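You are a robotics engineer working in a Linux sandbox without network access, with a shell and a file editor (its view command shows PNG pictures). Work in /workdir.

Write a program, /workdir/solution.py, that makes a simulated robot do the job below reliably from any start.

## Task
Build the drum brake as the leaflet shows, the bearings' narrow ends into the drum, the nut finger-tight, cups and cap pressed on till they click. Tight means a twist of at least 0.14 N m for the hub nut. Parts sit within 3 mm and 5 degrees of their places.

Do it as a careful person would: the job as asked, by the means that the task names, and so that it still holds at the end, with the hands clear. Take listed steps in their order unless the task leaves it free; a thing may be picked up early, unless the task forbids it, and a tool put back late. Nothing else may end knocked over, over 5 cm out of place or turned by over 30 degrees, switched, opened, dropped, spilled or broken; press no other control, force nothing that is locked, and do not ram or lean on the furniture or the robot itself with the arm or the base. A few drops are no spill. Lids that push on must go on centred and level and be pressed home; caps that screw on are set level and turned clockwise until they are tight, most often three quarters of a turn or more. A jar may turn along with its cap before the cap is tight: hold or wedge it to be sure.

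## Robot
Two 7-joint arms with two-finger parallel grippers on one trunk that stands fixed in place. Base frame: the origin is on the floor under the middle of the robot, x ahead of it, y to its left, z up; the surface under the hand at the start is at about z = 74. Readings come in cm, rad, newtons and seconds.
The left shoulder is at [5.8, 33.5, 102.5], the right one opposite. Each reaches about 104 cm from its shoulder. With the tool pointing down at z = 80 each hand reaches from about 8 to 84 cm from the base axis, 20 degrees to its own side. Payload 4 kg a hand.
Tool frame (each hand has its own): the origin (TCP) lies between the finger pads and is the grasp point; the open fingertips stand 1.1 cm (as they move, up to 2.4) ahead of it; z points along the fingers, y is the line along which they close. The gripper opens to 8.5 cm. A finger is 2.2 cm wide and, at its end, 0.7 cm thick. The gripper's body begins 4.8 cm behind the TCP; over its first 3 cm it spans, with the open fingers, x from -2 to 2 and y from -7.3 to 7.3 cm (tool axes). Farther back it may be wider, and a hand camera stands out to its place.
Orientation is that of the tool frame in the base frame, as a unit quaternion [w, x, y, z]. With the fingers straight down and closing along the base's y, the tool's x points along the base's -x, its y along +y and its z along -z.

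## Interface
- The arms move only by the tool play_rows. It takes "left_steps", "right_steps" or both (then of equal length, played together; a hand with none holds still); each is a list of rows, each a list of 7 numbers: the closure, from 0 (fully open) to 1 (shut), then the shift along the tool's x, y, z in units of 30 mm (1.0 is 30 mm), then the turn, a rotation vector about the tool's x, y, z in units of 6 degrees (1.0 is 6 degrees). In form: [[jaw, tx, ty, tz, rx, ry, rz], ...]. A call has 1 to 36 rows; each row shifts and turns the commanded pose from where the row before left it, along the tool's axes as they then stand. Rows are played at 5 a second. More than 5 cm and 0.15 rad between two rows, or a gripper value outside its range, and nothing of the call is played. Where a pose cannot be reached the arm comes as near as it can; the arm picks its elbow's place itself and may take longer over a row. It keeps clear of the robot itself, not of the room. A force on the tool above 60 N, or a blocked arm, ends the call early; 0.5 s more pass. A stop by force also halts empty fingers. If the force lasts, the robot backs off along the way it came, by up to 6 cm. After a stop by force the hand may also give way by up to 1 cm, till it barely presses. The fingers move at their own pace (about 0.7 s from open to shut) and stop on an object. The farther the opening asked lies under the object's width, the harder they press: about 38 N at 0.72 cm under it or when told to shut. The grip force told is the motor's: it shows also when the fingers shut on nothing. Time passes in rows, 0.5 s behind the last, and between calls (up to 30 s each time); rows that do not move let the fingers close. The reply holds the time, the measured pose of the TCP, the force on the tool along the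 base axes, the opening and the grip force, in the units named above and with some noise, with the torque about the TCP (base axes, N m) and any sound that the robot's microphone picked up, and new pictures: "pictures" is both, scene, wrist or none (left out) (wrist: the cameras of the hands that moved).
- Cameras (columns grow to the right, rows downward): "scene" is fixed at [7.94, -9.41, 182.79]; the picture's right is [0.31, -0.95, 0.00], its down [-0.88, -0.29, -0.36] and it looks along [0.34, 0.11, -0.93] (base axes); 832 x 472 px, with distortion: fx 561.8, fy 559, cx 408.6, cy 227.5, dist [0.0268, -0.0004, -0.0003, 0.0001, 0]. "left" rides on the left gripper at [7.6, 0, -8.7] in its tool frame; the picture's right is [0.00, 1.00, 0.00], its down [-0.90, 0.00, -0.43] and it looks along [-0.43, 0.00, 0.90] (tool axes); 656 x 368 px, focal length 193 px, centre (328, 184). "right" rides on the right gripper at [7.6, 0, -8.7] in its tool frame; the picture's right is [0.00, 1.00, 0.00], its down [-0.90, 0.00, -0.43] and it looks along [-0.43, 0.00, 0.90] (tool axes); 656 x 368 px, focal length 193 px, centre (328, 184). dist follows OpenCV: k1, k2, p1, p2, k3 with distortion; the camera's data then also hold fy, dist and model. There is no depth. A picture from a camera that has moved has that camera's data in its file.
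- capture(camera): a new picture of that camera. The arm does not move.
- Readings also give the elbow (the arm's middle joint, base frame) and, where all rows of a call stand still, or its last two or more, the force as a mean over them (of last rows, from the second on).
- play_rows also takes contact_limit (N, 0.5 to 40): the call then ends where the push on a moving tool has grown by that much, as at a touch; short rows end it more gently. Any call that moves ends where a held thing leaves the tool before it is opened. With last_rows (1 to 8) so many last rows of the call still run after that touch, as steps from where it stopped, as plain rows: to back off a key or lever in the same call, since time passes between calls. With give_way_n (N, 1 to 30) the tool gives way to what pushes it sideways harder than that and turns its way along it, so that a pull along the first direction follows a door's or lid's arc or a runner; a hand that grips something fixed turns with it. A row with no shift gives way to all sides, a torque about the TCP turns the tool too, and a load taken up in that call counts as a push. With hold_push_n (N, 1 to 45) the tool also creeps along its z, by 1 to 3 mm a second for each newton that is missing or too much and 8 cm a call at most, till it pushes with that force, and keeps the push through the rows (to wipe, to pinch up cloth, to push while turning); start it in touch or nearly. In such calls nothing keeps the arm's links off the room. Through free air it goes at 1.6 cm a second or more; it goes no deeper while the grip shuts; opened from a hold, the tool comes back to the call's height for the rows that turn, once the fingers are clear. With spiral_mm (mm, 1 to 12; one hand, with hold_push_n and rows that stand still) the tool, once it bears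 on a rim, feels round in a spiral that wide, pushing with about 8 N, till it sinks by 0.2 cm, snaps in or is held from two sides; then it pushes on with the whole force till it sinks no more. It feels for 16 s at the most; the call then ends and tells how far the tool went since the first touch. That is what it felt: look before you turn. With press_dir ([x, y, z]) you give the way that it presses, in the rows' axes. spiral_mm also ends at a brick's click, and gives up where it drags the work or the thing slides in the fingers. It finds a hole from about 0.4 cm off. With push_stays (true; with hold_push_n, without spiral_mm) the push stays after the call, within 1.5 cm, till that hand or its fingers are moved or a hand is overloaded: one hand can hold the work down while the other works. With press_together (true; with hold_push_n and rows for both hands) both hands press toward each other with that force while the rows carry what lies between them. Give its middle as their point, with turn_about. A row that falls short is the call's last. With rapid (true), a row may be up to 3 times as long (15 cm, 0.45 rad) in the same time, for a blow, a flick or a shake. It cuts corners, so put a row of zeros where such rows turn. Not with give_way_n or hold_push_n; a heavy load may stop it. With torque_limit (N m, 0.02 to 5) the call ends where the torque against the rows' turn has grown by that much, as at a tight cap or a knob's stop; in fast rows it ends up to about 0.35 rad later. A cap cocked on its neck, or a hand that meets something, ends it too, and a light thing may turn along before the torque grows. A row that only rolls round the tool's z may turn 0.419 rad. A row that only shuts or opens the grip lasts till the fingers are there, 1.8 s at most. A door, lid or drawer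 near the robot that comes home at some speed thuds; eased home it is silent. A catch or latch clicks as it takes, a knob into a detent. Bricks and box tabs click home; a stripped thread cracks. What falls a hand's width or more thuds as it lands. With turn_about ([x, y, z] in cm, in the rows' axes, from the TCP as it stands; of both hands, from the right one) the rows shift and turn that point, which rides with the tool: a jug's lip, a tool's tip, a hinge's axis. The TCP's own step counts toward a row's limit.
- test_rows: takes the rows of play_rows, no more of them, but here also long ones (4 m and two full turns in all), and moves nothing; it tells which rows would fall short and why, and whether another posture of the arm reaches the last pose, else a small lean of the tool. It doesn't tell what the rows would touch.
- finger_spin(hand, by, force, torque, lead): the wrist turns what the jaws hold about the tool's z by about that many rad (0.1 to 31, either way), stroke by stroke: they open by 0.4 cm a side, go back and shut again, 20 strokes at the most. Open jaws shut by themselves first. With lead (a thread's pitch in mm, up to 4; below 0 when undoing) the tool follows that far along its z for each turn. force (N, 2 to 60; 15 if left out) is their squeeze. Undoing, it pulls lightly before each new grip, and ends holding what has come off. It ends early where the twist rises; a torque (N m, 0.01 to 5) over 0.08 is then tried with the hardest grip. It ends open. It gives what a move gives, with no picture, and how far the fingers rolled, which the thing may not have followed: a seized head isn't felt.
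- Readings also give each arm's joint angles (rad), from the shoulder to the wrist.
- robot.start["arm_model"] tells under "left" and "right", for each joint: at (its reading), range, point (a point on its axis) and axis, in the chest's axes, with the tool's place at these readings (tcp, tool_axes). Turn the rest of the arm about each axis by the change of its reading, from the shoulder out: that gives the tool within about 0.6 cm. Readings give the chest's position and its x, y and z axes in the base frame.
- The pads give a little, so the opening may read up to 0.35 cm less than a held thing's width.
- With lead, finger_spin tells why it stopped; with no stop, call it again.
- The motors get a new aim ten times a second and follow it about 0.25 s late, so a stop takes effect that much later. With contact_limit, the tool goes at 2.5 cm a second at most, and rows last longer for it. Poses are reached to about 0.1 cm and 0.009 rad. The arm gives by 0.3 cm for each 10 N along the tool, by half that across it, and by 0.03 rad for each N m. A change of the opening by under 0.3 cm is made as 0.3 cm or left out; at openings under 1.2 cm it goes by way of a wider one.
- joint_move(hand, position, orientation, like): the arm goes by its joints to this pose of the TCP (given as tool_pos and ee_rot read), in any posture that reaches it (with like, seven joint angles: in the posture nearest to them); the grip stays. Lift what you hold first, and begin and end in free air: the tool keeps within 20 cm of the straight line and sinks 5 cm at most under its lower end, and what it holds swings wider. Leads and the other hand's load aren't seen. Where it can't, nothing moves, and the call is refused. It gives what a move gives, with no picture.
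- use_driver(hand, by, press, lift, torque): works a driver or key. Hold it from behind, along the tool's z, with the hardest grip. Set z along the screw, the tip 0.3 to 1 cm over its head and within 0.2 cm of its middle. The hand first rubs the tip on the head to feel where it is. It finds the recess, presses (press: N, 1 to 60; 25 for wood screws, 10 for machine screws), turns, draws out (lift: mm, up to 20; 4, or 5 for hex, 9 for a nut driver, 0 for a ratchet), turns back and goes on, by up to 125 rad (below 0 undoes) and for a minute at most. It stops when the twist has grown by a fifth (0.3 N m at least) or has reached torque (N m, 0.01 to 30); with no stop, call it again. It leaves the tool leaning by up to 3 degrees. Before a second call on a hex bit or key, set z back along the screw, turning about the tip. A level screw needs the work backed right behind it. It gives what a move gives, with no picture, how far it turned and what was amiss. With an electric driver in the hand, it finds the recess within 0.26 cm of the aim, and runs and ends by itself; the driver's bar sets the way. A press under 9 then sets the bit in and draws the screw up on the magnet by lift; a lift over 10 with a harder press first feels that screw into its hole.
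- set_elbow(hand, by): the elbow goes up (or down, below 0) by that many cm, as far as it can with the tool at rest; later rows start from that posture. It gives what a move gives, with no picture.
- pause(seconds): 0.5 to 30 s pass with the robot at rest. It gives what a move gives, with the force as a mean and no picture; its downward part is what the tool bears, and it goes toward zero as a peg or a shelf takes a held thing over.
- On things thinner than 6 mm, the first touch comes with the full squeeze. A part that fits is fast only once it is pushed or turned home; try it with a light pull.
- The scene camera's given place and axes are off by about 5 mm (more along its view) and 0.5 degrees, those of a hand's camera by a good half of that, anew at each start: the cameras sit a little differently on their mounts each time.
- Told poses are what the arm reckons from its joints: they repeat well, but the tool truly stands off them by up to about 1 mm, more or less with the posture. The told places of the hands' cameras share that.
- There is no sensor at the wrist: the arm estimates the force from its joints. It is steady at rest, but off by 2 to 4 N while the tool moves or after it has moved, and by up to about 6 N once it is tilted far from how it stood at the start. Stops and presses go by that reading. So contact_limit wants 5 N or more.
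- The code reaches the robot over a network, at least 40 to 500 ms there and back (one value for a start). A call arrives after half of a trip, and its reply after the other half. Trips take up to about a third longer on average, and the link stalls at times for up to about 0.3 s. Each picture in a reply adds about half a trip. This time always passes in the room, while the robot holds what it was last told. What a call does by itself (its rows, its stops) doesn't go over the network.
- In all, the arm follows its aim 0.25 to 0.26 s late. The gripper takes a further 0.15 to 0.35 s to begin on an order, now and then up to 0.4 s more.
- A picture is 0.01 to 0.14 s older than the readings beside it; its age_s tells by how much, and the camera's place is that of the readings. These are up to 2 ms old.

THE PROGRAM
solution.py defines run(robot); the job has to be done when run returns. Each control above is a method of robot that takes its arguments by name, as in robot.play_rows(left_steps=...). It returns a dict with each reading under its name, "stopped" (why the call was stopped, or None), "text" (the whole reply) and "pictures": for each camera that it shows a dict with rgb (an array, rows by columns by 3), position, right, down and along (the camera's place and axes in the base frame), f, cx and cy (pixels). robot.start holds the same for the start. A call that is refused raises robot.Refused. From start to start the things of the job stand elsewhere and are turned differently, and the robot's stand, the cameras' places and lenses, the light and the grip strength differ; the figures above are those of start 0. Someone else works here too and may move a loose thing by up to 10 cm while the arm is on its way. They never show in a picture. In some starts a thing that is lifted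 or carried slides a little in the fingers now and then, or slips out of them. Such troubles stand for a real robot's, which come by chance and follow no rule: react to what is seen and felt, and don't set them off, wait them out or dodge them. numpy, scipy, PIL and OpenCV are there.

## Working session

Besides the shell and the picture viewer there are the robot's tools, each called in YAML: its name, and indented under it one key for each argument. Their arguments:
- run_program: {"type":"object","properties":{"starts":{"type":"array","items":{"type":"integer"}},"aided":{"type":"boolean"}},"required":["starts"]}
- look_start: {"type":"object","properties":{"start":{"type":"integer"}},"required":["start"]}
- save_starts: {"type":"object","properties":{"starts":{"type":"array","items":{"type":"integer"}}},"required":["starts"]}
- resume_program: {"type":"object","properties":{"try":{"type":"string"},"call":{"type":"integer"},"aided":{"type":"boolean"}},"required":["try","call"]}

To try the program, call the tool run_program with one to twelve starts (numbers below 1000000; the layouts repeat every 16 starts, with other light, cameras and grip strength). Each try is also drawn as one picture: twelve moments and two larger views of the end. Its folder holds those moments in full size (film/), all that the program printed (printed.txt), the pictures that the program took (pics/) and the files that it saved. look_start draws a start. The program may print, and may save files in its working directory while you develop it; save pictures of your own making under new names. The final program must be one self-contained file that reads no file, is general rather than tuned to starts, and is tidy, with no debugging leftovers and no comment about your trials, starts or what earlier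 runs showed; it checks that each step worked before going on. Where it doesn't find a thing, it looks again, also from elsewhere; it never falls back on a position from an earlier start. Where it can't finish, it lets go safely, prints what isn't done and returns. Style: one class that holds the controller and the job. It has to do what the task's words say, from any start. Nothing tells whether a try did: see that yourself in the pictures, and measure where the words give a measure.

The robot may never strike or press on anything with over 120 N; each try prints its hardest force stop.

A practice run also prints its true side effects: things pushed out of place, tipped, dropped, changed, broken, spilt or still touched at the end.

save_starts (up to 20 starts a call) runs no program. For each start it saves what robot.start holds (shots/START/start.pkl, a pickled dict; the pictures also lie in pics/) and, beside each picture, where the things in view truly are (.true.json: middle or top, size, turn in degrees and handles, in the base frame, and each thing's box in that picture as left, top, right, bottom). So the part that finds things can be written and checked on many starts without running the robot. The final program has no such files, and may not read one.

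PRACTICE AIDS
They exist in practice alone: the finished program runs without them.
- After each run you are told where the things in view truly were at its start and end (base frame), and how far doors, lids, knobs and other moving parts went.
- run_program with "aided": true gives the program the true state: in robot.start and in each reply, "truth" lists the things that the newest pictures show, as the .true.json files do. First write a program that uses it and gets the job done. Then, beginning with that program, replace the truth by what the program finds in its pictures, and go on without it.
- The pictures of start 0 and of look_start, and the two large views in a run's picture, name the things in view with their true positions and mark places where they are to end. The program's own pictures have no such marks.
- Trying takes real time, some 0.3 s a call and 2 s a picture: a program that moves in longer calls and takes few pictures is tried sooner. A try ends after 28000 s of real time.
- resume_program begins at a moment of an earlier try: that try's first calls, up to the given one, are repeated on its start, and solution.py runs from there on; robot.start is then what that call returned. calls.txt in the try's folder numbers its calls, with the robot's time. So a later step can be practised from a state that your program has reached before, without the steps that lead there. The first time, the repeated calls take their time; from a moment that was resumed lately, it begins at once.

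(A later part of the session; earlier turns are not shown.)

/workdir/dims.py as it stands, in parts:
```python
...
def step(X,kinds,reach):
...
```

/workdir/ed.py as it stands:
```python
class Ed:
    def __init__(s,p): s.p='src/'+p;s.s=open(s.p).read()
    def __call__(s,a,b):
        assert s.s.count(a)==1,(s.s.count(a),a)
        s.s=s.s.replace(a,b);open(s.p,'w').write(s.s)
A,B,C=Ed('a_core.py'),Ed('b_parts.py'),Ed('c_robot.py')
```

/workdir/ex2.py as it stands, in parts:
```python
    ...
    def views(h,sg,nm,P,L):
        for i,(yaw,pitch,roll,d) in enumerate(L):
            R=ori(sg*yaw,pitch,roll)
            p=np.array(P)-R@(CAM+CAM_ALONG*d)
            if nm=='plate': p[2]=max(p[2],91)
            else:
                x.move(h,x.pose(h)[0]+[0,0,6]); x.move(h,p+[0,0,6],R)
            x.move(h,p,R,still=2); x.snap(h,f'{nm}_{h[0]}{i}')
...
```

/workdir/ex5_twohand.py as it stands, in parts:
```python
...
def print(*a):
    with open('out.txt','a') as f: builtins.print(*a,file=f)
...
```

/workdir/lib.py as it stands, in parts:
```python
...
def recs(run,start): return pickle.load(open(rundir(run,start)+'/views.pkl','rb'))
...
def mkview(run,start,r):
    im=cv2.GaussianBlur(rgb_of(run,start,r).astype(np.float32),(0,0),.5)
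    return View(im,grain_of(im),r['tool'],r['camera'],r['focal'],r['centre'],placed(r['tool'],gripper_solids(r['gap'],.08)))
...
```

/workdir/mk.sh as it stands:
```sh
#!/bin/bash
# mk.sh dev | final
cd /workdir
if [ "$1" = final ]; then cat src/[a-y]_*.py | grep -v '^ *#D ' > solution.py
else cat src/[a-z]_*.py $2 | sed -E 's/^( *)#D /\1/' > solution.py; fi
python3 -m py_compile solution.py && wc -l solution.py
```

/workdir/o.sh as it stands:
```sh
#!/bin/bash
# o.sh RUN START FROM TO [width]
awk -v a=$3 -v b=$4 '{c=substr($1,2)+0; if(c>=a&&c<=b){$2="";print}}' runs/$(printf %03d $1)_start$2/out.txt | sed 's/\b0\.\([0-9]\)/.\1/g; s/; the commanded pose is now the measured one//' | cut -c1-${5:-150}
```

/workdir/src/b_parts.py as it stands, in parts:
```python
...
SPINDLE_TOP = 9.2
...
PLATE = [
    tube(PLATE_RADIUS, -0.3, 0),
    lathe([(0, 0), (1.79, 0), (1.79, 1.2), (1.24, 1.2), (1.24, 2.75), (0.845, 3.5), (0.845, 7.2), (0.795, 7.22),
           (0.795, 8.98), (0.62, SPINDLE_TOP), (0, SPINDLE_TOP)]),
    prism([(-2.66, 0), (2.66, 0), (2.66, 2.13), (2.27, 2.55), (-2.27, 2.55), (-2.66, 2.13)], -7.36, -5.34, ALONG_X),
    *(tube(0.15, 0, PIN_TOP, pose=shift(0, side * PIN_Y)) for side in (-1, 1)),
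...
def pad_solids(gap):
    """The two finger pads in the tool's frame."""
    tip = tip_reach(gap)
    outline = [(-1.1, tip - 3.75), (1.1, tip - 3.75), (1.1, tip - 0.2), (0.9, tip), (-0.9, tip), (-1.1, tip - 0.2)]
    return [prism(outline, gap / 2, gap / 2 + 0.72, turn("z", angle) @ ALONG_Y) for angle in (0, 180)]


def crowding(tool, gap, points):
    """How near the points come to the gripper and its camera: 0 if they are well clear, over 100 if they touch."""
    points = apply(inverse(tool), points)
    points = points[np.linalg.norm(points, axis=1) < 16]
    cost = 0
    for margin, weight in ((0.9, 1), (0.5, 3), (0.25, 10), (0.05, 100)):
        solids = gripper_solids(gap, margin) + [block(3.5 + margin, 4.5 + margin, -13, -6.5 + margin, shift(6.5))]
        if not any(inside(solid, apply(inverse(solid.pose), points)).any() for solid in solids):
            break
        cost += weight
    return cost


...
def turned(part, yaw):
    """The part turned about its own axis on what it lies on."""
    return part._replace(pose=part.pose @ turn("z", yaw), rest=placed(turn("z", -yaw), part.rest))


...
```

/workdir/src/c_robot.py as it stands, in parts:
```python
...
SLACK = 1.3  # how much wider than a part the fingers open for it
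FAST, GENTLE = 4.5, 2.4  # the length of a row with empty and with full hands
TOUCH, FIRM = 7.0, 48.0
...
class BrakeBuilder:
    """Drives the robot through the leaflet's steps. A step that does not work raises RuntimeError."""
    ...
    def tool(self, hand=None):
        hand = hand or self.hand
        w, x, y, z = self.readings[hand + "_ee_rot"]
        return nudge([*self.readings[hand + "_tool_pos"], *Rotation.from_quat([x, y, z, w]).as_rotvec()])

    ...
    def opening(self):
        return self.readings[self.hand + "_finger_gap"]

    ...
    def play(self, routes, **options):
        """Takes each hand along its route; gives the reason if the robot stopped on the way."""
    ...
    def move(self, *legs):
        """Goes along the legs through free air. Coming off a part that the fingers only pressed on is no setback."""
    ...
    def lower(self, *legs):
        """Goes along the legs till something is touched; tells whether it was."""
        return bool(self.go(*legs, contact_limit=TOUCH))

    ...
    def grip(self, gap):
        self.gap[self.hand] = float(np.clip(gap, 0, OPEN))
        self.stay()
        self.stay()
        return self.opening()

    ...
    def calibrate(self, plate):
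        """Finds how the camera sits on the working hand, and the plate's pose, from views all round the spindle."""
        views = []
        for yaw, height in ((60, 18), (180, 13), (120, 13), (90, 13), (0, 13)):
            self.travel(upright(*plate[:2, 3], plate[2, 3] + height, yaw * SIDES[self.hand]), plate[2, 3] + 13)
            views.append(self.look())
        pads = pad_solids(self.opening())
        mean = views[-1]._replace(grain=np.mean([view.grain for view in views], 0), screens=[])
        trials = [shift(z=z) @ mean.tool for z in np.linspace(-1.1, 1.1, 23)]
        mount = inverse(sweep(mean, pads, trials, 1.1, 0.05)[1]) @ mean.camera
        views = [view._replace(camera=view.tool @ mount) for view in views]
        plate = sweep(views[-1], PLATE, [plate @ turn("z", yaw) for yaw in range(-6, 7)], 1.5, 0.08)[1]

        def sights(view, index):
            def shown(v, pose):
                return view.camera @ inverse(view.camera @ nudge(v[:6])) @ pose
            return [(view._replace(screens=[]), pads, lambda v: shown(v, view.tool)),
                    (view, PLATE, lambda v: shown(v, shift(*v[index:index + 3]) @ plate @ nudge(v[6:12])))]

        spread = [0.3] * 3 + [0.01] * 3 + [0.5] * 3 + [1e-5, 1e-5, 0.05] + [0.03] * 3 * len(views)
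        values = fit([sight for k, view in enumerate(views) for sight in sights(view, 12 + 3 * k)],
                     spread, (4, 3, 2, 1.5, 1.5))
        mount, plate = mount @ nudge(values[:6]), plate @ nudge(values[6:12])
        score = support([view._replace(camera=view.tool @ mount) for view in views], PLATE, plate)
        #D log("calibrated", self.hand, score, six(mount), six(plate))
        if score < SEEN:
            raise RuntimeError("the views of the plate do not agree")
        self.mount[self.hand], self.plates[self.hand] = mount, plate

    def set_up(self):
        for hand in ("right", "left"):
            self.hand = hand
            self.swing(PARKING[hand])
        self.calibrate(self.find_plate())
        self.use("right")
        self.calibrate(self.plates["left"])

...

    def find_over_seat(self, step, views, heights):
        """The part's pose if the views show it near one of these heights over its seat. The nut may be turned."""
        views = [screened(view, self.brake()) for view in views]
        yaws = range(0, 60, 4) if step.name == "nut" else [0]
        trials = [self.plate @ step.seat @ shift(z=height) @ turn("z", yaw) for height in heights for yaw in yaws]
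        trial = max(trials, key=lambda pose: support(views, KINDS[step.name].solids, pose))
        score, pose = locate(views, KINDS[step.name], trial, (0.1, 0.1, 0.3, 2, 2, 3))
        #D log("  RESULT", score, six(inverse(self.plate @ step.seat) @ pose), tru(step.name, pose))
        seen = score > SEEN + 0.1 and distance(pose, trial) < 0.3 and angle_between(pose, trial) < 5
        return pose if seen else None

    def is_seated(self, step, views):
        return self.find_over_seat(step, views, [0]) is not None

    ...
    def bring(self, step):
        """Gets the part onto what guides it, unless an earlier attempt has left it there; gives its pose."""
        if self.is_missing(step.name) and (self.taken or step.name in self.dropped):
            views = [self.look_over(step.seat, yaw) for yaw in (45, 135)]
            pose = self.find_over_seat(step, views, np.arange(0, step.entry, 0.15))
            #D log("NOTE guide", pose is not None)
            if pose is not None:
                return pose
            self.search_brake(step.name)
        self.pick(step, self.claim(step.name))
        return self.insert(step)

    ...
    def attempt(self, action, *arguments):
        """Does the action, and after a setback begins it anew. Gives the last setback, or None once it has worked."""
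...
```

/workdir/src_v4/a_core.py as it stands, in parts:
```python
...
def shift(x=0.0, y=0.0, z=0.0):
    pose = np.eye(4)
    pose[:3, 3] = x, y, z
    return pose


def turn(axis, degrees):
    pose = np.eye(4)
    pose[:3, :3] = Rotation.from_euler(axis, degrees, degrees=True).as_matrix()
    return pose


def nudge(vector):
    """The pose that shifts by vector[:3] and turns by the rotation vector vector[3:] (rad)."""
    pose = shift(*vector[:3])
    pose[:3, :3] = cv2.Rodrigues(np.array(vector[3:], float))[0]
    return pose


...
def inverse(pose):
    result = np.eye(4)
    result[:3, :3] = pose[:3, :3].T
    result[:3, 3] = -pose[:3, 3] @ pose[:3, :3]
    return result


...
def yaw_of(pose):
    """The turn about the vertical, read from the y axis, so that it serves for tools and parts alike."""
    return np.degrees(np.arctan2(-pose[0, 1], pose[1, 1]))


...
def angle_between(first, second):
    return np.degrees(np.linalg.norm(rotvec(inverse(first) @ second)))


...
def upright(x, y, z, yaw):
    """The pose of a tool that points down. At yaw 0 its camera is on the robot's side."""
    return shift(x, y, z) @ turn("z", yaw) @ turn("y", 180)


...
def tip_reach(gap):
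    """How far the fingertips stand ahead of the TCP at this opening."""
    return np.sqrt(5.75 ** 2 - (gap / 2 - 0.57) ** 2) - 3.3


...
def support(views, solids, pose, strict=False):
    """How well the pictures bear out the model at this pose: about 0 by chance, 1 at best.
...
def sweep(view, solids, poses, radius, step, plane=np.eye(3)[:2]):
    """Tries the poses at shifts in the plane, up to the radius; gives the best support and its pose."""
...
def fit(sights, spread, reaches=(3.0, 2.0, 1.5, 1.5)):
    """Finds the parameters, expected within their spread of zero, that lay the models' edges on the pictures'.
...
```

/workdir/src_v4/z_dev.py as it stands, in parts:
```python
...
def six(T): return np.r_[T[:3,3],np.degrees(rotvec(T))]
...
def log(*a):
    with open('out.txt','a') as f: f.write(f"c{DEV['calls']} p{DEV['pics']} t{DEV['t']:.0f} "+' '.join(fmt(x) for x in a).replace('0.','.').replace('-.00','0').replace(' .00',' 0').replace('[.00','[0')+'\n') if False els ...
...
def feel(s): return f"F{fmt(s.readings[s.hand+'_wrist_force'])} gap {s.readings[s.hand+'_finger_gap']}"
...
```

```bash
cd /workdir && python3 - <<'E'
from ed import *
s=C.s;i=s.index('        pads = pad_solids(self.opening())\n        mean');j=s.index('        score = support([view._replace(camera=view.tool @ mount) for view in views], PLATE, plate)')
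C(s[i:j],'''        pads = pad_solids(self.opening())
        mean = views[-1]._replace(grain=np.mean([view.grain for view in views], 0), screens=[])
        trials = [shift(z=z) @ mean.tool for z in np.linspace(-1.1, 1.1, 23)]
        mount = inverse(sweep(mean, pads, trials, 1.1, 0.05)[1]) @ mean.camera
        trials = [plate @ turn("z", yaw) for yaw in range(-6, 7)]
        plate = sweep(views[-1]._replace(camera=mean.tool @ mount), PLATE, trials, 1.5, 0.08)[1]
        mount, plate = adjust(views, pads, mount, plate, 0.5)
        #D log("seen", self.hand, six(mount), six(plate))
        plate[2, 3] = self.feel_spindle(plate) - SPINDLE_TOP
        mount, plate = adjust(views, pads, mount, plate, 0.002)
''')
C('''    def set_up(self):''','''    def feel_spindle(self, plate):
        """The height at which the shut fingers touch the spindle's end."""
        top = shift(z=SPINDLE_TOP + tip_reach(0)) @ upright(*plate[:3, 3], yaw_of(self.tool()))
        self.grip(0)
        self.move((shift(z=1) @ top, 1))
        touched = self.lower((shift(z=-1.2) @ top, 0.15))
        height = self.tool()[2, 3] - tip_reach(0)
        #D log("felt", height - SPINDLE_TOP - plate[2, 3], feel(self))
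        self.move((shift(z=2) @ top, 1))
        if not touched:
            raise RuntimeError("the spindle is not where it was seen")
        return height

    def set_up(self):''')
C('''"""Finds how the camera sits on the working hand, and the plate's pose, from views all round the spindle."""''','''"""Finds how the camera sits on the working hand, and the plate's pose, by sight and by touch."""''')
B('''def crowding(''','''def adjust(views, pads, mount, plate, play):
    """The camera's pose on the hand and the plate's pose that suit all views. The plate's height has that much play."""
    def sights(view, index):
        def shown(v, pose):
            return view.camera @ inverse(view.camera @ nudge(v[:6])) @ pose

        view = view._replace(camera=view.tool @ mount)
        return [(view._replace(screens=[]), pads, lambda v: shown(v, view.tool)),
                (view, PLATE, lambda v: shown(v, shift(*v[index:index + 3]) @ plate @ nudge(v[6:12])))]

    spread = [0.3] * 3 + [0.01] * 3 + [0.5, 0.5, play] + [1e-5, 1e-5, 0.05] + [0.03] * 3 * len(views)
    values = fit([sight for k, view in enumerate(views) for sight in sights(view, 12 + 3 * k)],
                 spread, (4, 3, 2, 1.5, 1.5))
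    return mount @ nudge(values[:6]), plate @ nudge(values[6:12])


def crowding(''')
E
cat > v/cal.py <<'E'

def build(s):
    print(s.attempt(s.set_up))
BrakeBuilder.build=build
E
./mk.sh dev v/cal.py
```

```text
1655 solution.py
```

run_program:
  starts: [77,78,80,83,84]
  aided: true

```text
start 77: the program ran to its end; ended at 74 s after 35 calls; force stops 0; side effects: none; picture: runs/040_start77/film.png
truly, at the start (base frame, cm): wheel cylinder middle [40.3, -8.2, 75.8], turned -75.0 degrees; lined shoe middle [52.4, 18.1, 75.5], turned 74.0 degrees; hold-down spring middle [39.5, 13.9, 74.5], turned -129.0 degrees; lined shoe middle [51.6, 31.3, 75.5], turned 80.0 degrees; hold-down spring middle [41.5, 0.0, 74.5], turned -98.0 degrees; adjuster strut middle [34.9, 20.5, 74.8], turned -92.0 degrees; return spring middle [39.9, 31.7, 74.6], turned -98.0 degrees; large bearing middle [33.2, -21.8, 74.7], turned -95.0 degrees; hub drum middle [56.6, -21.8, 77.3], turned -100.0 degrees; small bearing middle [40.8, -28.2, 74.6], turned -115.0 degrees; thrust washer middle [48.0, -41.1, 75.3], turned -87.0 degrees; spring cup middle [38.9, 4.3, 74.4], turned -59.0 degrees; spring cup middle [31.2, -4.1, 74.4], turned -83.0 degrees; hub nut middle [34.0, -35.2, 74.6], turned -82.0 degrees; grease cap middle [56.9, -38.0, 75.9], turned -92.0 degrees; washer rest middle [48.0, -41.1, 74.6], turned -87.0 degrees
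truly, at the end (base frame, cm): wheel cylinder middle [40.3, -8.2, 75.8], turned -75.0 degrees; lined shoe middle [52.4, 18.1, 75.5], turned 74.0 degrees; hold-down spring middle [39.5, 13.9, 74.5], turned -129.0 degrees; lined shoe middle [51.6, 31.3, 75.5], turned 80.0 degrees; hold-down spring middle [41.5, 0.0, 74.5], turned -98.0 degrees; adjuster strut middle [34.9, 20.5, 74.8], turned -92.0 degrees; return spring middle [39.9, 31.7, 74.6], turned -98.0 degrees; large bearing middle [33.2, -21.8, 74.7], turned -95.0 degrees; hub drum middle [56.6, -21.8, 77.3], turned -100.0 degrees; small bearing middle [40.8, -28.2, 74.6], turned -115.0 degrees; thrust washer middle [48.0, -41.1, 75.3], turned -87.0 degrees; spring cup middle [38.9, 4.3, 74.4], turned -59.0 degrees; spring cup middle [31.2, -4.1, 74.4], turned -83.0 degrees; hub nut middle [34.0, -35.2, 74.6], turned -82.0 degrees; grease cap middle [56.9, -38.0, 75.9], turned -92.0 degrees; leaflet middle [80.6, 14.3, 87.3], turned -100.0 degrees
None

start 78: the program ran to its end; ended at 80 s after 35 calls; force stops 0; side effects: none; picture: runs/040_start78/film.png
truly, at the start (base frame, cm): wheel cylinder middle [34.7, -11.5, 75.8], turned -75.0 degrees; lined shoe middle [57.2, 16.8, 75.5], turned 98.0 degrees; hold-down spring middle [39.5, 12.1, 74.5], turned -60.0 degrees; lined shoe middle [65.1, 27.9, 75.5], turned 86.0 degrees; hold-down spring middle [46.5, 17.5, 74.5], turned -130.0 degrees; adjuster strut middle [34.9, 30.3, 74.8], turned -107.0 degrees; return spring middle [40.9, 33.3, 74.6], turned -93.0 degrees; large bearing middle [32.9, -22.4, 74.7], turned -79.0 degrees; hub drum middle [50.9, -17.8, 77.3], turned -101.0 degrees; small bearing middle [34.1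, -29.4, 74.6], turned -79.0 degrees; thrust washer middle [41.8, -32.9, 75.3], turned -91.0 degrees; spring cup middle [30.4, 10.0, 74.4], turned -114.0 degrees; spring cup middle [34.2, -2.5, 74.4], turned -96.0 degrees; hub nut middle [38.8, -37.9, 74.6], turned -69.0 degrees; grease cap middle [51.0, -42.5, 75.9], turned -78.0 degrees; washer rest middle [41.8, -32.9, 74.6], turned -91.0 degrees
truly, at the end (base frame, cm): wheel cylinder middle [34.7, -11.5, 75.8], turned -75.0 degrees; lined shoe middle [57.2, 16.8, 75.5], turned 98.0 degrees; hold-down spring middle [39.5, 12.1, 74.5], turned -60.0 degrees; lined shoe middle [65.1, 27.9, 75.5], turned 86.0 degrees; hold-down spring middle [46.5, 17.5, 74.5], turned -130.0 degrees; adjuster strut middle [34.9, 30.3, 74.8], turned -107.0 degrees; return spring middle [40.9, 33.3, 74.6], turned -93.0 degrees; large bearing middle [32.9, -22.4, 74.7], turned -79.0 degrees; hub drum middle [50.9, -17.8, 77.3], turned -101.0 degrees; small bearing middle [34.1, -29.4, 74.6], turned -79.0 degrees; thrust washer middle [41.8, -32.9, 75.3], turned -91.0 degrees; spring cup middle [30.4, 10.0, 74.4], turned -114.0 degrees; spring cup middle [34.2, -2.5, 74.4], turned -96.0 degrees; hub nut middle [38.8, -37.9, 74.6], turned -69.0 degrees; grease cap middle [51.0, -42.5, 75.9], turned -78.0 degrees; leaflet middle [80.8, -6.5, 87.3], turned -102.0 degrees
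None

start 80: the program ran to its end; ended at 87 s after 35 calls; force stops 0; side effects: none; picture: runs/040_start80/film.png
truly, at the start (base frame, cm): wheel cylinder middle [39.5, -9.4, 75.8], turned -76.0 degrees; lined shoe middle [53.9, 18.7, 75.5], turned 86.0 degrees; hold-down spring middle [39.8, 8.1, 74.5], turned -81.0 degrees; lined shoe middle [51.7, 31.4, 75.5], turned 73.0 degrees; hold-down spring middle [34.3, 6.8, 74.5], turned -65.0 degrees; adjuster strut middle [32.0, 27.8, 74.8], turned -109.0 degrees; return spring middle [39.4, 19.0, 74.6], turned -86.0 degrees; large bearing middle [33.4, -22.0, 74.7], turned -86.0 degrees; hub drum middle [55.9, -21.2, 77.3], turned -87.0 degrees; small bearing middle [40.6, -24.5, 74.6], turned -88.0 degrees; thrust washer middle [41.4, -37.9, 75.3], turned -117.0 degrees; spring cup middle [43.0, -2.0, 74.4], turned -60.0 degrees; spring cup middle [39.9, -15.5, 74.4], turned -88.0 degrees; hub nut middle [34.9, -32.0, 74.6], turned -75.0 degrees; grease cap middle [52.3, -41.1, 75.9], turned -101.0 degrees; washer rest middle [41.4, -37.9, 74.6], turned -117.0 degrees
truly, at the end (base frame, cm): wheel cylinder middle [39.5, -9.4, 75.8], turned -76.0 degrees; lined shoe middle [53.9, 18.7, 75.5], turned 86.0 degrees; hold-down spring middle [39.8, 8.1, 74.5], turned -81.0 degrees; lined shoe middle [51.7, 31.4, 75.5], turned 73.0 degrees; hold-down spring middle [34.3, 6.8, 74.5], turned -65.0 degrees; adjuster strut middle [32.0, 27.8, 74.8], turned -109.0 degrees; return spring middle [39.4, 19.0, 74.6], turned -86.0 degrees; large bearing middle [33.4, -22.0, 74.7], turned -86.0 degrees; hub drum middle [55.9, -21.2, 77.3], turned -87.0 degrees; small bearing middle [40.6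, -24.5, 74.6], turned -88.0 degrees; thrust washer middle [41.4, -37.9, 75.3], turned -117.0 degrees; spring cup middle [43.0, -2.0, 74.4], turned -60.0 degrees; spring cup middle [39.9, -15.5, 74.4], turned -88.0 degrees; hub nut middle [34.9, -32.0, 74.6], turned -75.0 degrees; grease cap middle [52.3, -41.1, 75.9], turned -101.0 degrees; leaflet middle [78.8, 15.7, 87.3], turned -97.0 degrees
None

start 83: the program ran to its end; ended at 75 s after 35 calls; force stops 0; side effects: none; picture: runs/040_start83/film.png
truly, at the start (base frame, cm): wheel cylinder middle [41.4, -19.8, 75.8], turned -58.0 degrees; lined shoe middle [64.8, 21.0, 75.5], turned 83.0 degrees; hold-down spring middle [36.1, 2.7, 74.5], turned -81.0 degrees; lined shoe middle [52.6, 33.4, 75.5], turned 106.0 degrees; hold-down spring middle [31.9, -5.6, 74.5], turned -88.0 degrees; adjuster strut middle [35.0, 24.7, 74.8], turned -84.0 degrees; return spring middle [39.6, 16.0, 74.6], turned -97.0 degrees; large bearing middle [41.3, -28.5, 74.7], turned -103.0 degrees; hub drum middle [62.2, -20.5, 77.3], turned -85.0 degrees; small bearing middle [34.2, -26.5, 74.6], turned -90.0 degrees; thrust washer middle [50.7, -35.0, 75.3], turned -66.0 degrees; spring cup middle [39.3, -13.6, 74.4], turned -93.0 degrees; spring cup middle [43.9, -7.3, 74.4], turned -66.0 degrees; hub nut middle [37.2, -34.5, 74.6], turned -117.0 degrees; grease cap middle [67.8, -37.4, 75.9], turned -83.0 degrees; washer rest middle [50.7, -35.0, 74.6], turned -66.0 degrees
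truly, at the end (base frame, cm): wheel cylinder middle [41.4, -19.8, 75.8], turned -58.0 degrees; lined shoe middle [64.8, 21.0, 75.5], turned 83.0 degrees; hold-down spring middle [36.1, 2.7, 74.5], turned -81.0 degrees; lined shoe middle [52.6, 33.4, 75.5], turned 106.0 degrees; hold-down spring middle [31.9, -5.6, 74.5], turned -88.0 degrees; adjuster strut middle [35.0, 24.7, 74.8], turned -84.0 degrees; return spring middle [39.6, 16.0, 74.6], turned -97.0 degrees; large bearing middle [41.3, -28.5, 74.7], turned -103.0 degrees; hub drum middle [62.2, -20.5, 77.3], turned -85.0 degrees; small bearing middle [34.2, -26.5, 74.6], turned -90.0 degrees; thrust washer middle [50.7, -35.0, 75.3], turned -66.0 degrees; spring cup middle [39.3, -13.6, 74.4], turned -93.0 degrees; spring cup middle [43.9, -7.3, 74.4], turned -66.0 degrees; hub nut middle [37.2, -34.5, 74.6], turned -117.0 degrees; grease cap middle [67.8, -37.4, 75.9], turned -83.0 degrees; leaflet middle [86.2, 4.5, 87.3], turned -88.0 degrees
None

start 84: the program ran to its end; ended at 83 s after 35 calls; force stops 0; side effects: none; picture: runs/040_start84/film.png
truly, at the start (base frame, cm): wheel cylinder middle [37.1, -10.3, 75.8], turned -93.0 degrees; lined shoe middle [51.8, 18.6, 75.5], turned 102.0 degrees; hold-down spring middle [38.0, 2.5, 74.5], turned -75.0 degrees; lined shoe middle [59.5, 32.7, 75.5], turned 90.0 degrees; hold-down spring middle [41.0, 8.7, 74.5], turned -112.0 degrees; adjuster strut middle [33.9, 23.6, 74.8], turned -72.0 degrees; return spring middle [39.9, 26.2, 74.6], turned -98.0 degrees; large bearing middle [37.8, -20.2, 74.7], turned -104.0 degrees; hub drum middle [57.3, -16.7, 77.3], turned -77.0 degrees; small bearing middle [38.3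, -27.6, 74.6], turned -117.0 degrees; thrust washer middle [45.8, -37.9, 75.3], turned -123.0 degrees; spring cup middle [39.1, -1.6, 74.4], turned -105.0 degrees; spring cup middle [33.0, -2.7, 74.4], turned -103.0 degrees; hub nut middle [45.7, -31.5, 74.6], turned -70.0 degrees; grease cap middle [64.2, -37.5, 75.9], turned -94.0 degrees; washer rest middle [45.8, -37.9, 74.6], turned -123.0 degrees
truly, at the end (base frame, cm): wheel cylinder middle [37.1, -10.3, 75.8], turned -93.0 degrees; lined shoe middle [51.8, 18.6, 75.5], turned 102.0 degrees; hold-down spring middle [38.0, 2.5, 74.5], turned -75.0 degrees; lined shoe middle [59.5, 32.7, 75.5], turned 90.0 degrees; hold-down spring middle [41.0, 8.7, 74.5], turned -112.0 degrees; adjuster strut middle [33.9, 23.6, 74.8], turned -72.0 degrees; return spring middle [39.9, 26.2, 74.6], turned -98.0 degrees; large bearing middle [37.8, -20.2, 74.7], turned -104.0 degrees; hub drum middle [57.3, -16.7, 77.3], turned -77.0 degrees; small bearing middle [38.3, -27.6, 74.6], turned -117.0 degrees; thrust washer middle [45.8, -37.9, 75.3], turned -123.0 degrees; spring cup middle [39.1, -1.6, 74.4], turned -105.0 degrees; spring cup middle [33.0, -2.7, 74.4], turned -103.0 degrees; hub nut middle [45.7, -31.5, 74.6], turned -70.0 degrees; grease cap middle [64.2, -37.5, 75.9], turned -94.0 degrees; leaflet middle [84.7, -5.9, 87.3], turned -103.0 degrees
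None
```

```bash
cd /workdir && for d in runs/040_*; do echo $d; grep -E "seen|felt|calibrated" $d/out.txt | tr -d '[]' | awk '$4=="seen"{printf "%s (%s %s %s) %s %s %s | ",$5,$6,$7,$8,$12,$13,$14} $4=="felt"{printf "felt %s F%s | ",$5,$8} $4=="calibrated"{print $6,"("$7,$8,$9")",$13,$14,$15}'; done
```

```text
runs/040_start77
left (7.43 -0.10 -8.44) 53.99 3.04 78.85 | felt 0.07 F2.80 | 0.65 (7.45 -0.11 -8.44) 53.99 3.04 78.92
right (7.80 0.11 -8.60) 53.91 3.03 79.05 | felt -0.09 F1.90 | 0.71 (7.78 0.12 -8.60) 53.91 3.03 78.96
runs/040_start78
left (7.84 0.21 -8.45) 54.01 2.91 79.09 | felt -0.08 F0.70 | 0.77 (7.83 0.21 -8.45) 54.01 2.91 79.01
right (7.48 -0.27 -8.47) 54.03 3.04 79.10 | felt -0.12 F2.00 | 0.76 (7.46 -0.27 -8.47) 54.04 3.03 78.98
runs/040_start80
left (7.72 0.01 -8.93) 53.99 3.01 78.99 | felt -0.05 F1.10 | 0.75 (7.71 0.01 -8.94) 53.99 3.01 78.94
right (7.58 -0.09 -8.94) 53.89 3.09 78.99 | felt -0.08 F4.60 | 0.73 (7.57 -0.09 -8.94) 53.90 3.09 78.91
runs/040_start83
left (7.92 0.12 -8.81) 53.93 2.98 78.94 | felt -0.11 F3.00 | 0.75 (7.90 0.12 -8.81) 53.94 2.98 78.83
right (7.27 -0.38 -8.38) 54.00 3.05 79.04 | felt -0.09 F1.20 | 0.73 (7.26 -0.38 -8.37) 54.00 3.05 78.95
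runs/040_start84
left (7.75 -0.06 -8.73) 53.98 3.00 79.02 | felt -0.11 F1.30 | 0.77 (7.73 -0.06 -8.74) 53.99 2.99 78.91
right (7.28 -0.31 -8.67) 53.96 3.02 79.04 | felt -0.13 F1.40 | 0.75 (7.26 -0.31 -8.67) 53.96 3.02 78.91
```

```bash
cd /workdir && cat > t21.py <<'E'
from lib import *
import inspect
s=open('src/b_parts.py').read();s=s[s.index('def adjust('):s.index('def crowding(')]
for n,hand,dz in ((77,'left',.17),(77,'right',.01),(80,'left',.05),(84,'left',-.01),(78,'right',-.02)):
    R=[r for r in recs(40,n) if 'calibrate' in r['by'] and r['hand']==hand][-5:]
    views=[mkview(40,n,r) for r in R];pads=pad_solids(R[-1]['gap']);l=recs(39,n)[-1]
    exec(s);m,p=adjust(views,pads,l['mount'][hand],l['plates'][hand],.5);print(n,hand,six(m),p[:3,3])
    for sp in ('[0.03,0.03,0.001]','[0.003,0.003,0.003]','[0.001]*3'):
        exec(s.replace('[0.03] * 3',sp));m2,p2=adjust(views,pads,m,shift(z=dz)@p,.001)
        print('   ',six(m2)-six(m),p2[:3,3]-p[:3,3],round(support([v._replace(camera=v.tool@m2) for v in views],PLATE,p2,True),3))
E
python3 t21.py
```

```text
77 left [  7.43  -0.1   -8.44 -19.69 -19.79  87.96] [53.99  3.04 78.85]
    [ 0.07  0.05 -0.12 -0.07 -0.2   0.31] [ 0.01 -0.01  0.17] 0.435
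    [ 0.24 -0.02 -0.1  -0.41 -0.31 -0.11] [ 0.   -0.03  0.17] 0.485
    [ 0.24 -0.02 -0.1  -0.41 -0.31 -0.12] [ 0.   -0.03  0.17] 0.485
77 right [  7.8    0.11  -8.6  -20.05 -20.21  88.44] [53.91  3.03 79.05]
    [ 0.01  0.    0.01 -0.03 -0.04  0.01] [ 0.   -0.    0.01] 0.505
    [ 0.01  0.01  0.01 -0.02 -0.08  0.02] [ 0.   -0.01  0.01] 0.508
    [ 0.01  0.01  0.01 -0.02 -0.08  0.03] [ 0.   -0.01  0.01] 0.508
80 left [  7.71   0.01  -8.93 -19.66 -19.66  88.5 ] [53.99  3.01 78.98]
    [ 0.02  0.    0.01 -0.07 -0.09 -0.02] [0.01 0.   0.05] 0.561
    [ 0.02 -0.01  0.01 -0.13 -0.07 -0.05] [-0.    0.01  0.05] 0.567
    [ 0.01 -0.01  0.01 -0.13 -0.07 -0.05] [-0.    0.01  0.05] 0.567
84 left [  7.75  -0.06  -8.73 -20.1  -20.29  88.2 ] [53.98  3.   79.02]
    [-0.  0.  0.  0.  0.  0.] [ 0.01  0.   -0.01] 0.615
    [-0.    0.    0.01 -0.02 -0.02 -0.  ] [ 0.01  0.01 -0.01] 0.618
    [-0.    0.    0.01 -0.02 -0.02 -0.  ] [ 0.01  0.01 -0.01] 0.618
78 right [  7.48  -0.26  -8.47 -20.13 -20.12  88.64] [54.03  3.04 79.1 ]
    [-0.   -0.   -0.    0.02  0.03  0.01] [ 0.   -0.   -0.02] 0.555
    [-0.   -0.    0.01 -0.04 -0.02 -0.01] [ 0.   -0.02 -0.02] 0.564
    [-0.   -0.    0.01 -0.04 -0.03 -0.01] [ 0.   -0.02 -0.02] 0.564
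```

```bash
cd /workdir && python3 - <<'E'
from ed import *
s=B.s;i=s.index('    def sights(view, index):');j=s.index('def crowding(')
B(s[i:j],'''    def sights(view):
        def shown(v, pose):
            return view.camera @ inverse(view.camera @ nudge(v[:6])) @ pose

        return [(view._replace(screens=[]), pads, lambda v: shown(v, view.tool)),
                (view, PLATE, lambda v: shown(v, plate @ nudge(v[6:])))]

    values = fit([sight for view in views for sight in sights(view._replace(camera=view.tool @ mount))],
                 [0.3] * 3 + [0.01] * 3 + [0.5, 0.5, play, 1e-5, 1e-5, 0.05], (4, 3, 2, 1.5, 1.5))
    return mount @ nudge(values[:6]), plate @ nudge(values[6:])


''')
C('''        plate[2, 3] = self.feel_spindle(plate) - SPINDLE_TOP
        mount, plate = adjust(views, pads, mount, plate, 0.002)
''','''        mount, plate = adjust(views, pads, mount, self.feel_spindle(plate), 0.001)
''')
s=C.s;i=s.index('    def feel_spindle');j=s.index('    def set_up')
C(s[i:j],'''    def feel_spindle(self, plate):
        """The plate's pose with its height put right by a touch of the shut fingers on the spindle's end."""
        top = shift(z=SPINDLE_TOP + tip_reach(0) - PAD_GIVE) @ upright(*plate[:3, 3], yaw_of(self.tool()))
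        self.grip(0)
        self.move((shift(z=1) @ top, 1))
        self.lower((shift(z=-1) @ top, 0.15))
        error = self.tool()[2, 3] - top[2, 3]
        #D log("felt", error, feel(self))
        self.move((shift(z=2) @ top, 1))
        if abs(error) > 0.6:
            raise RuntimeError("the spindle is not where it was seen")
        return shift(z=error) @ plate

''')
C('''FAST, GENTLE =''','''PAD_GIVE = 0.1  # how much shorter the fingers are where they bear on something
FAST, GENTLE =''')
C('''    def find_over_seat(self, step, views, heights):
        """The part's pose if the views show it near one of these heights over its seat. The nut may be turned."""''','''    def find_over_seat(self, step, views, heights, tilt):
        """The part's pose if the views show it near one of these heights over its seat. The nut may be turned."""''')
C('angle_between(pose, trial) < 5\n','angle_between(pose, trial) < tilt\n')
C('self.find_over_seat(step, views, [0])','self.find_over_seat(step, views, [0], tilt=5)')
C('np.arange(0, step.entry, 0.15))','np.arange(0, step.entry, 0.15), tilt=15)')
E
./mk.sh dev; grep -h -A16 "STEP large bearing" runs/039_start82/out.txt | grep -E "press|RESULT" | tail -3; ./o.sh 39 82 275 300 | tail -22;  ./o.sh 39 77 398 425 | tail -26
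```

```text
1649 solution.py
c277 p83 t640   press [0.01 0.03] 0.99 [-1.70 -1.80 18.30] 2.73
c278 p83 t642   press [-0.03 0.05] 0.85 [-0.60 -0.80 21.30] 2.73
c279 p83 t644   press [-0.03 0.06] 0.67 [-0.70 -0.40 23.20] 2.43
c275  t638 press [.02 .06] 1.20 [-2.70 -2.10 10.50] 2.67
c276  t639 press [-.01 .03] 1.13 [-1.80 -1.00 14.90] 2.67
c277  t640 press [.01 .03] .99 [-1.70 -1.80 18.30] 2.73
c278  t642 press [-.03 .05] .85 [-.60 -.80 21.30] 2.73
c279  t644 press [-.03 .06] .67 [-.70 -.40 23.20] 2.43
c280  t645 press [-.02 .16] .34 [-1.00 -1.90 24.80] 2.59
c281  t646 press [-.01 .13] .11 [-.50 -.10 26.40] 2.57
c282  t648 press [-.02 .15] .10 [-2.10 -1.60 33.10] 2.65
c283  t650 press [-.03 .01] -.03 [-3.00 -2.90 36.60] 3.16
c284  t651 >> [stopped in row 1 (right hand): the held thing left the tool]
c284  t651 NOTE unpressed -.03 36.60 False
c290  t668 press [.11 -.00] .06 [1.20 -.90 2.10] 2.65
c291  t670 press [.15 -.00] .04 [.60 -2.20 7.00] 2.65
c292  t671 press [.16 -.00] .04 [.20 -1.80 12.70] 2.67
c292  t671 pressed .04 12.70 False
c295  t677 RESULT .72 [.05 .04 .12 -.34 -.10 -.00] TRUE [54.0, 3.0] foot 80.2 yaw -15.0 tilt 0
c295  t677 STEP drum 0
c297  t684 inspect 1.00 .84 474 moved [-.01 -.09 -.10] TRUE [54.3, -17.0] foot 74.0 yaw -96.0 tilt 0 [54.28 -17.04 -5.82]
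c300  t694 inspect 1.00 .68 776 moved [-.05 .05 .20] TRUE [54.3, -17.0] foot 74.0 yaw -96.0 tilt 0 [54.23 -16.98 -5.62]
c398  t770 press [.00 .04] 1.50 [-1.50 .10 6.90] 2.72
c399  t771 press [.01 .02] 1.29 [-2.20 -.50 8.40] 2.72
c400  t772 press [-.01 .03] 1.27 [-2.50 -2.30 14.30] 2.75
c401  t773 press [-.02 .03] 1.04 [-1.30 -2.10 17.40] 2.75
c402  t775 press [.02 .13] .89 [-.70 -.70 18.90] 3.14
c403  t776 press [.02 .12] .88 [-2.00 -1.10 25.50] 2.37
c404  t777 press [.01 .13] .62 [-1.10 .00 27.50] 2.37
c405  t778 press [-.02 .10] .33 [-2.50 1.40 28.00] 2.37
c406  t779 press [-.03 .11] .32 [-2.30 -.10 33.50] 2.37
c407  t780 press [-.03 .11] .31 [-4.10 -1.50 39.50] 2.37
c408  t781 press [-.05 .10] .29 [-2.70 -2.30 44.80] 2.40
c409  t782 press [-.05 .07] .21 [-3.50 -2.00 49.80] 2.50
c409  t782 NOTE unpressed .21 49.80 False
c410  t784 >> [stopped in row 5 (right hand): the held thing left the tool]
c415  t797 press [-.04 -.02] .25 [-1.00 -1.20 -.70] 2.69
c416  t798 press [-.03 -.03] .24 [-1.60 -1.80 4.40] 2.69
c417  t799 press [.10 -.03] .20 [-1.30 -1.70 9.00] 2.72
c417  t799 pressed .20 9.00 False
c420  t804 RESULT .73 [.03 .05 .32 -.84 -.76 -.00] TRUE [54.0, 3.0] foot 80.2 yaw -55.0 tilt 2
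c420  t804 NOTE again
c422  t807 RESULT .70 [.03 .04 .29 -.97 -1.64 -.00] TRUE [54.0, 3.0] foot 80.2 yaw -55.0 tilt 2
c422  t807 STEP drum 0
c424  t814 inspect 1.00 .75 476 moved [.10 .03 -.19] TRUE [56.6, -21.8] foot 74.0 yaw -100.0 tilt 0 [56.64 -21.77 -10.37]
```

```bash
cd /workdir; ./mk.sh dev
```

```text
1649 solution.py
```

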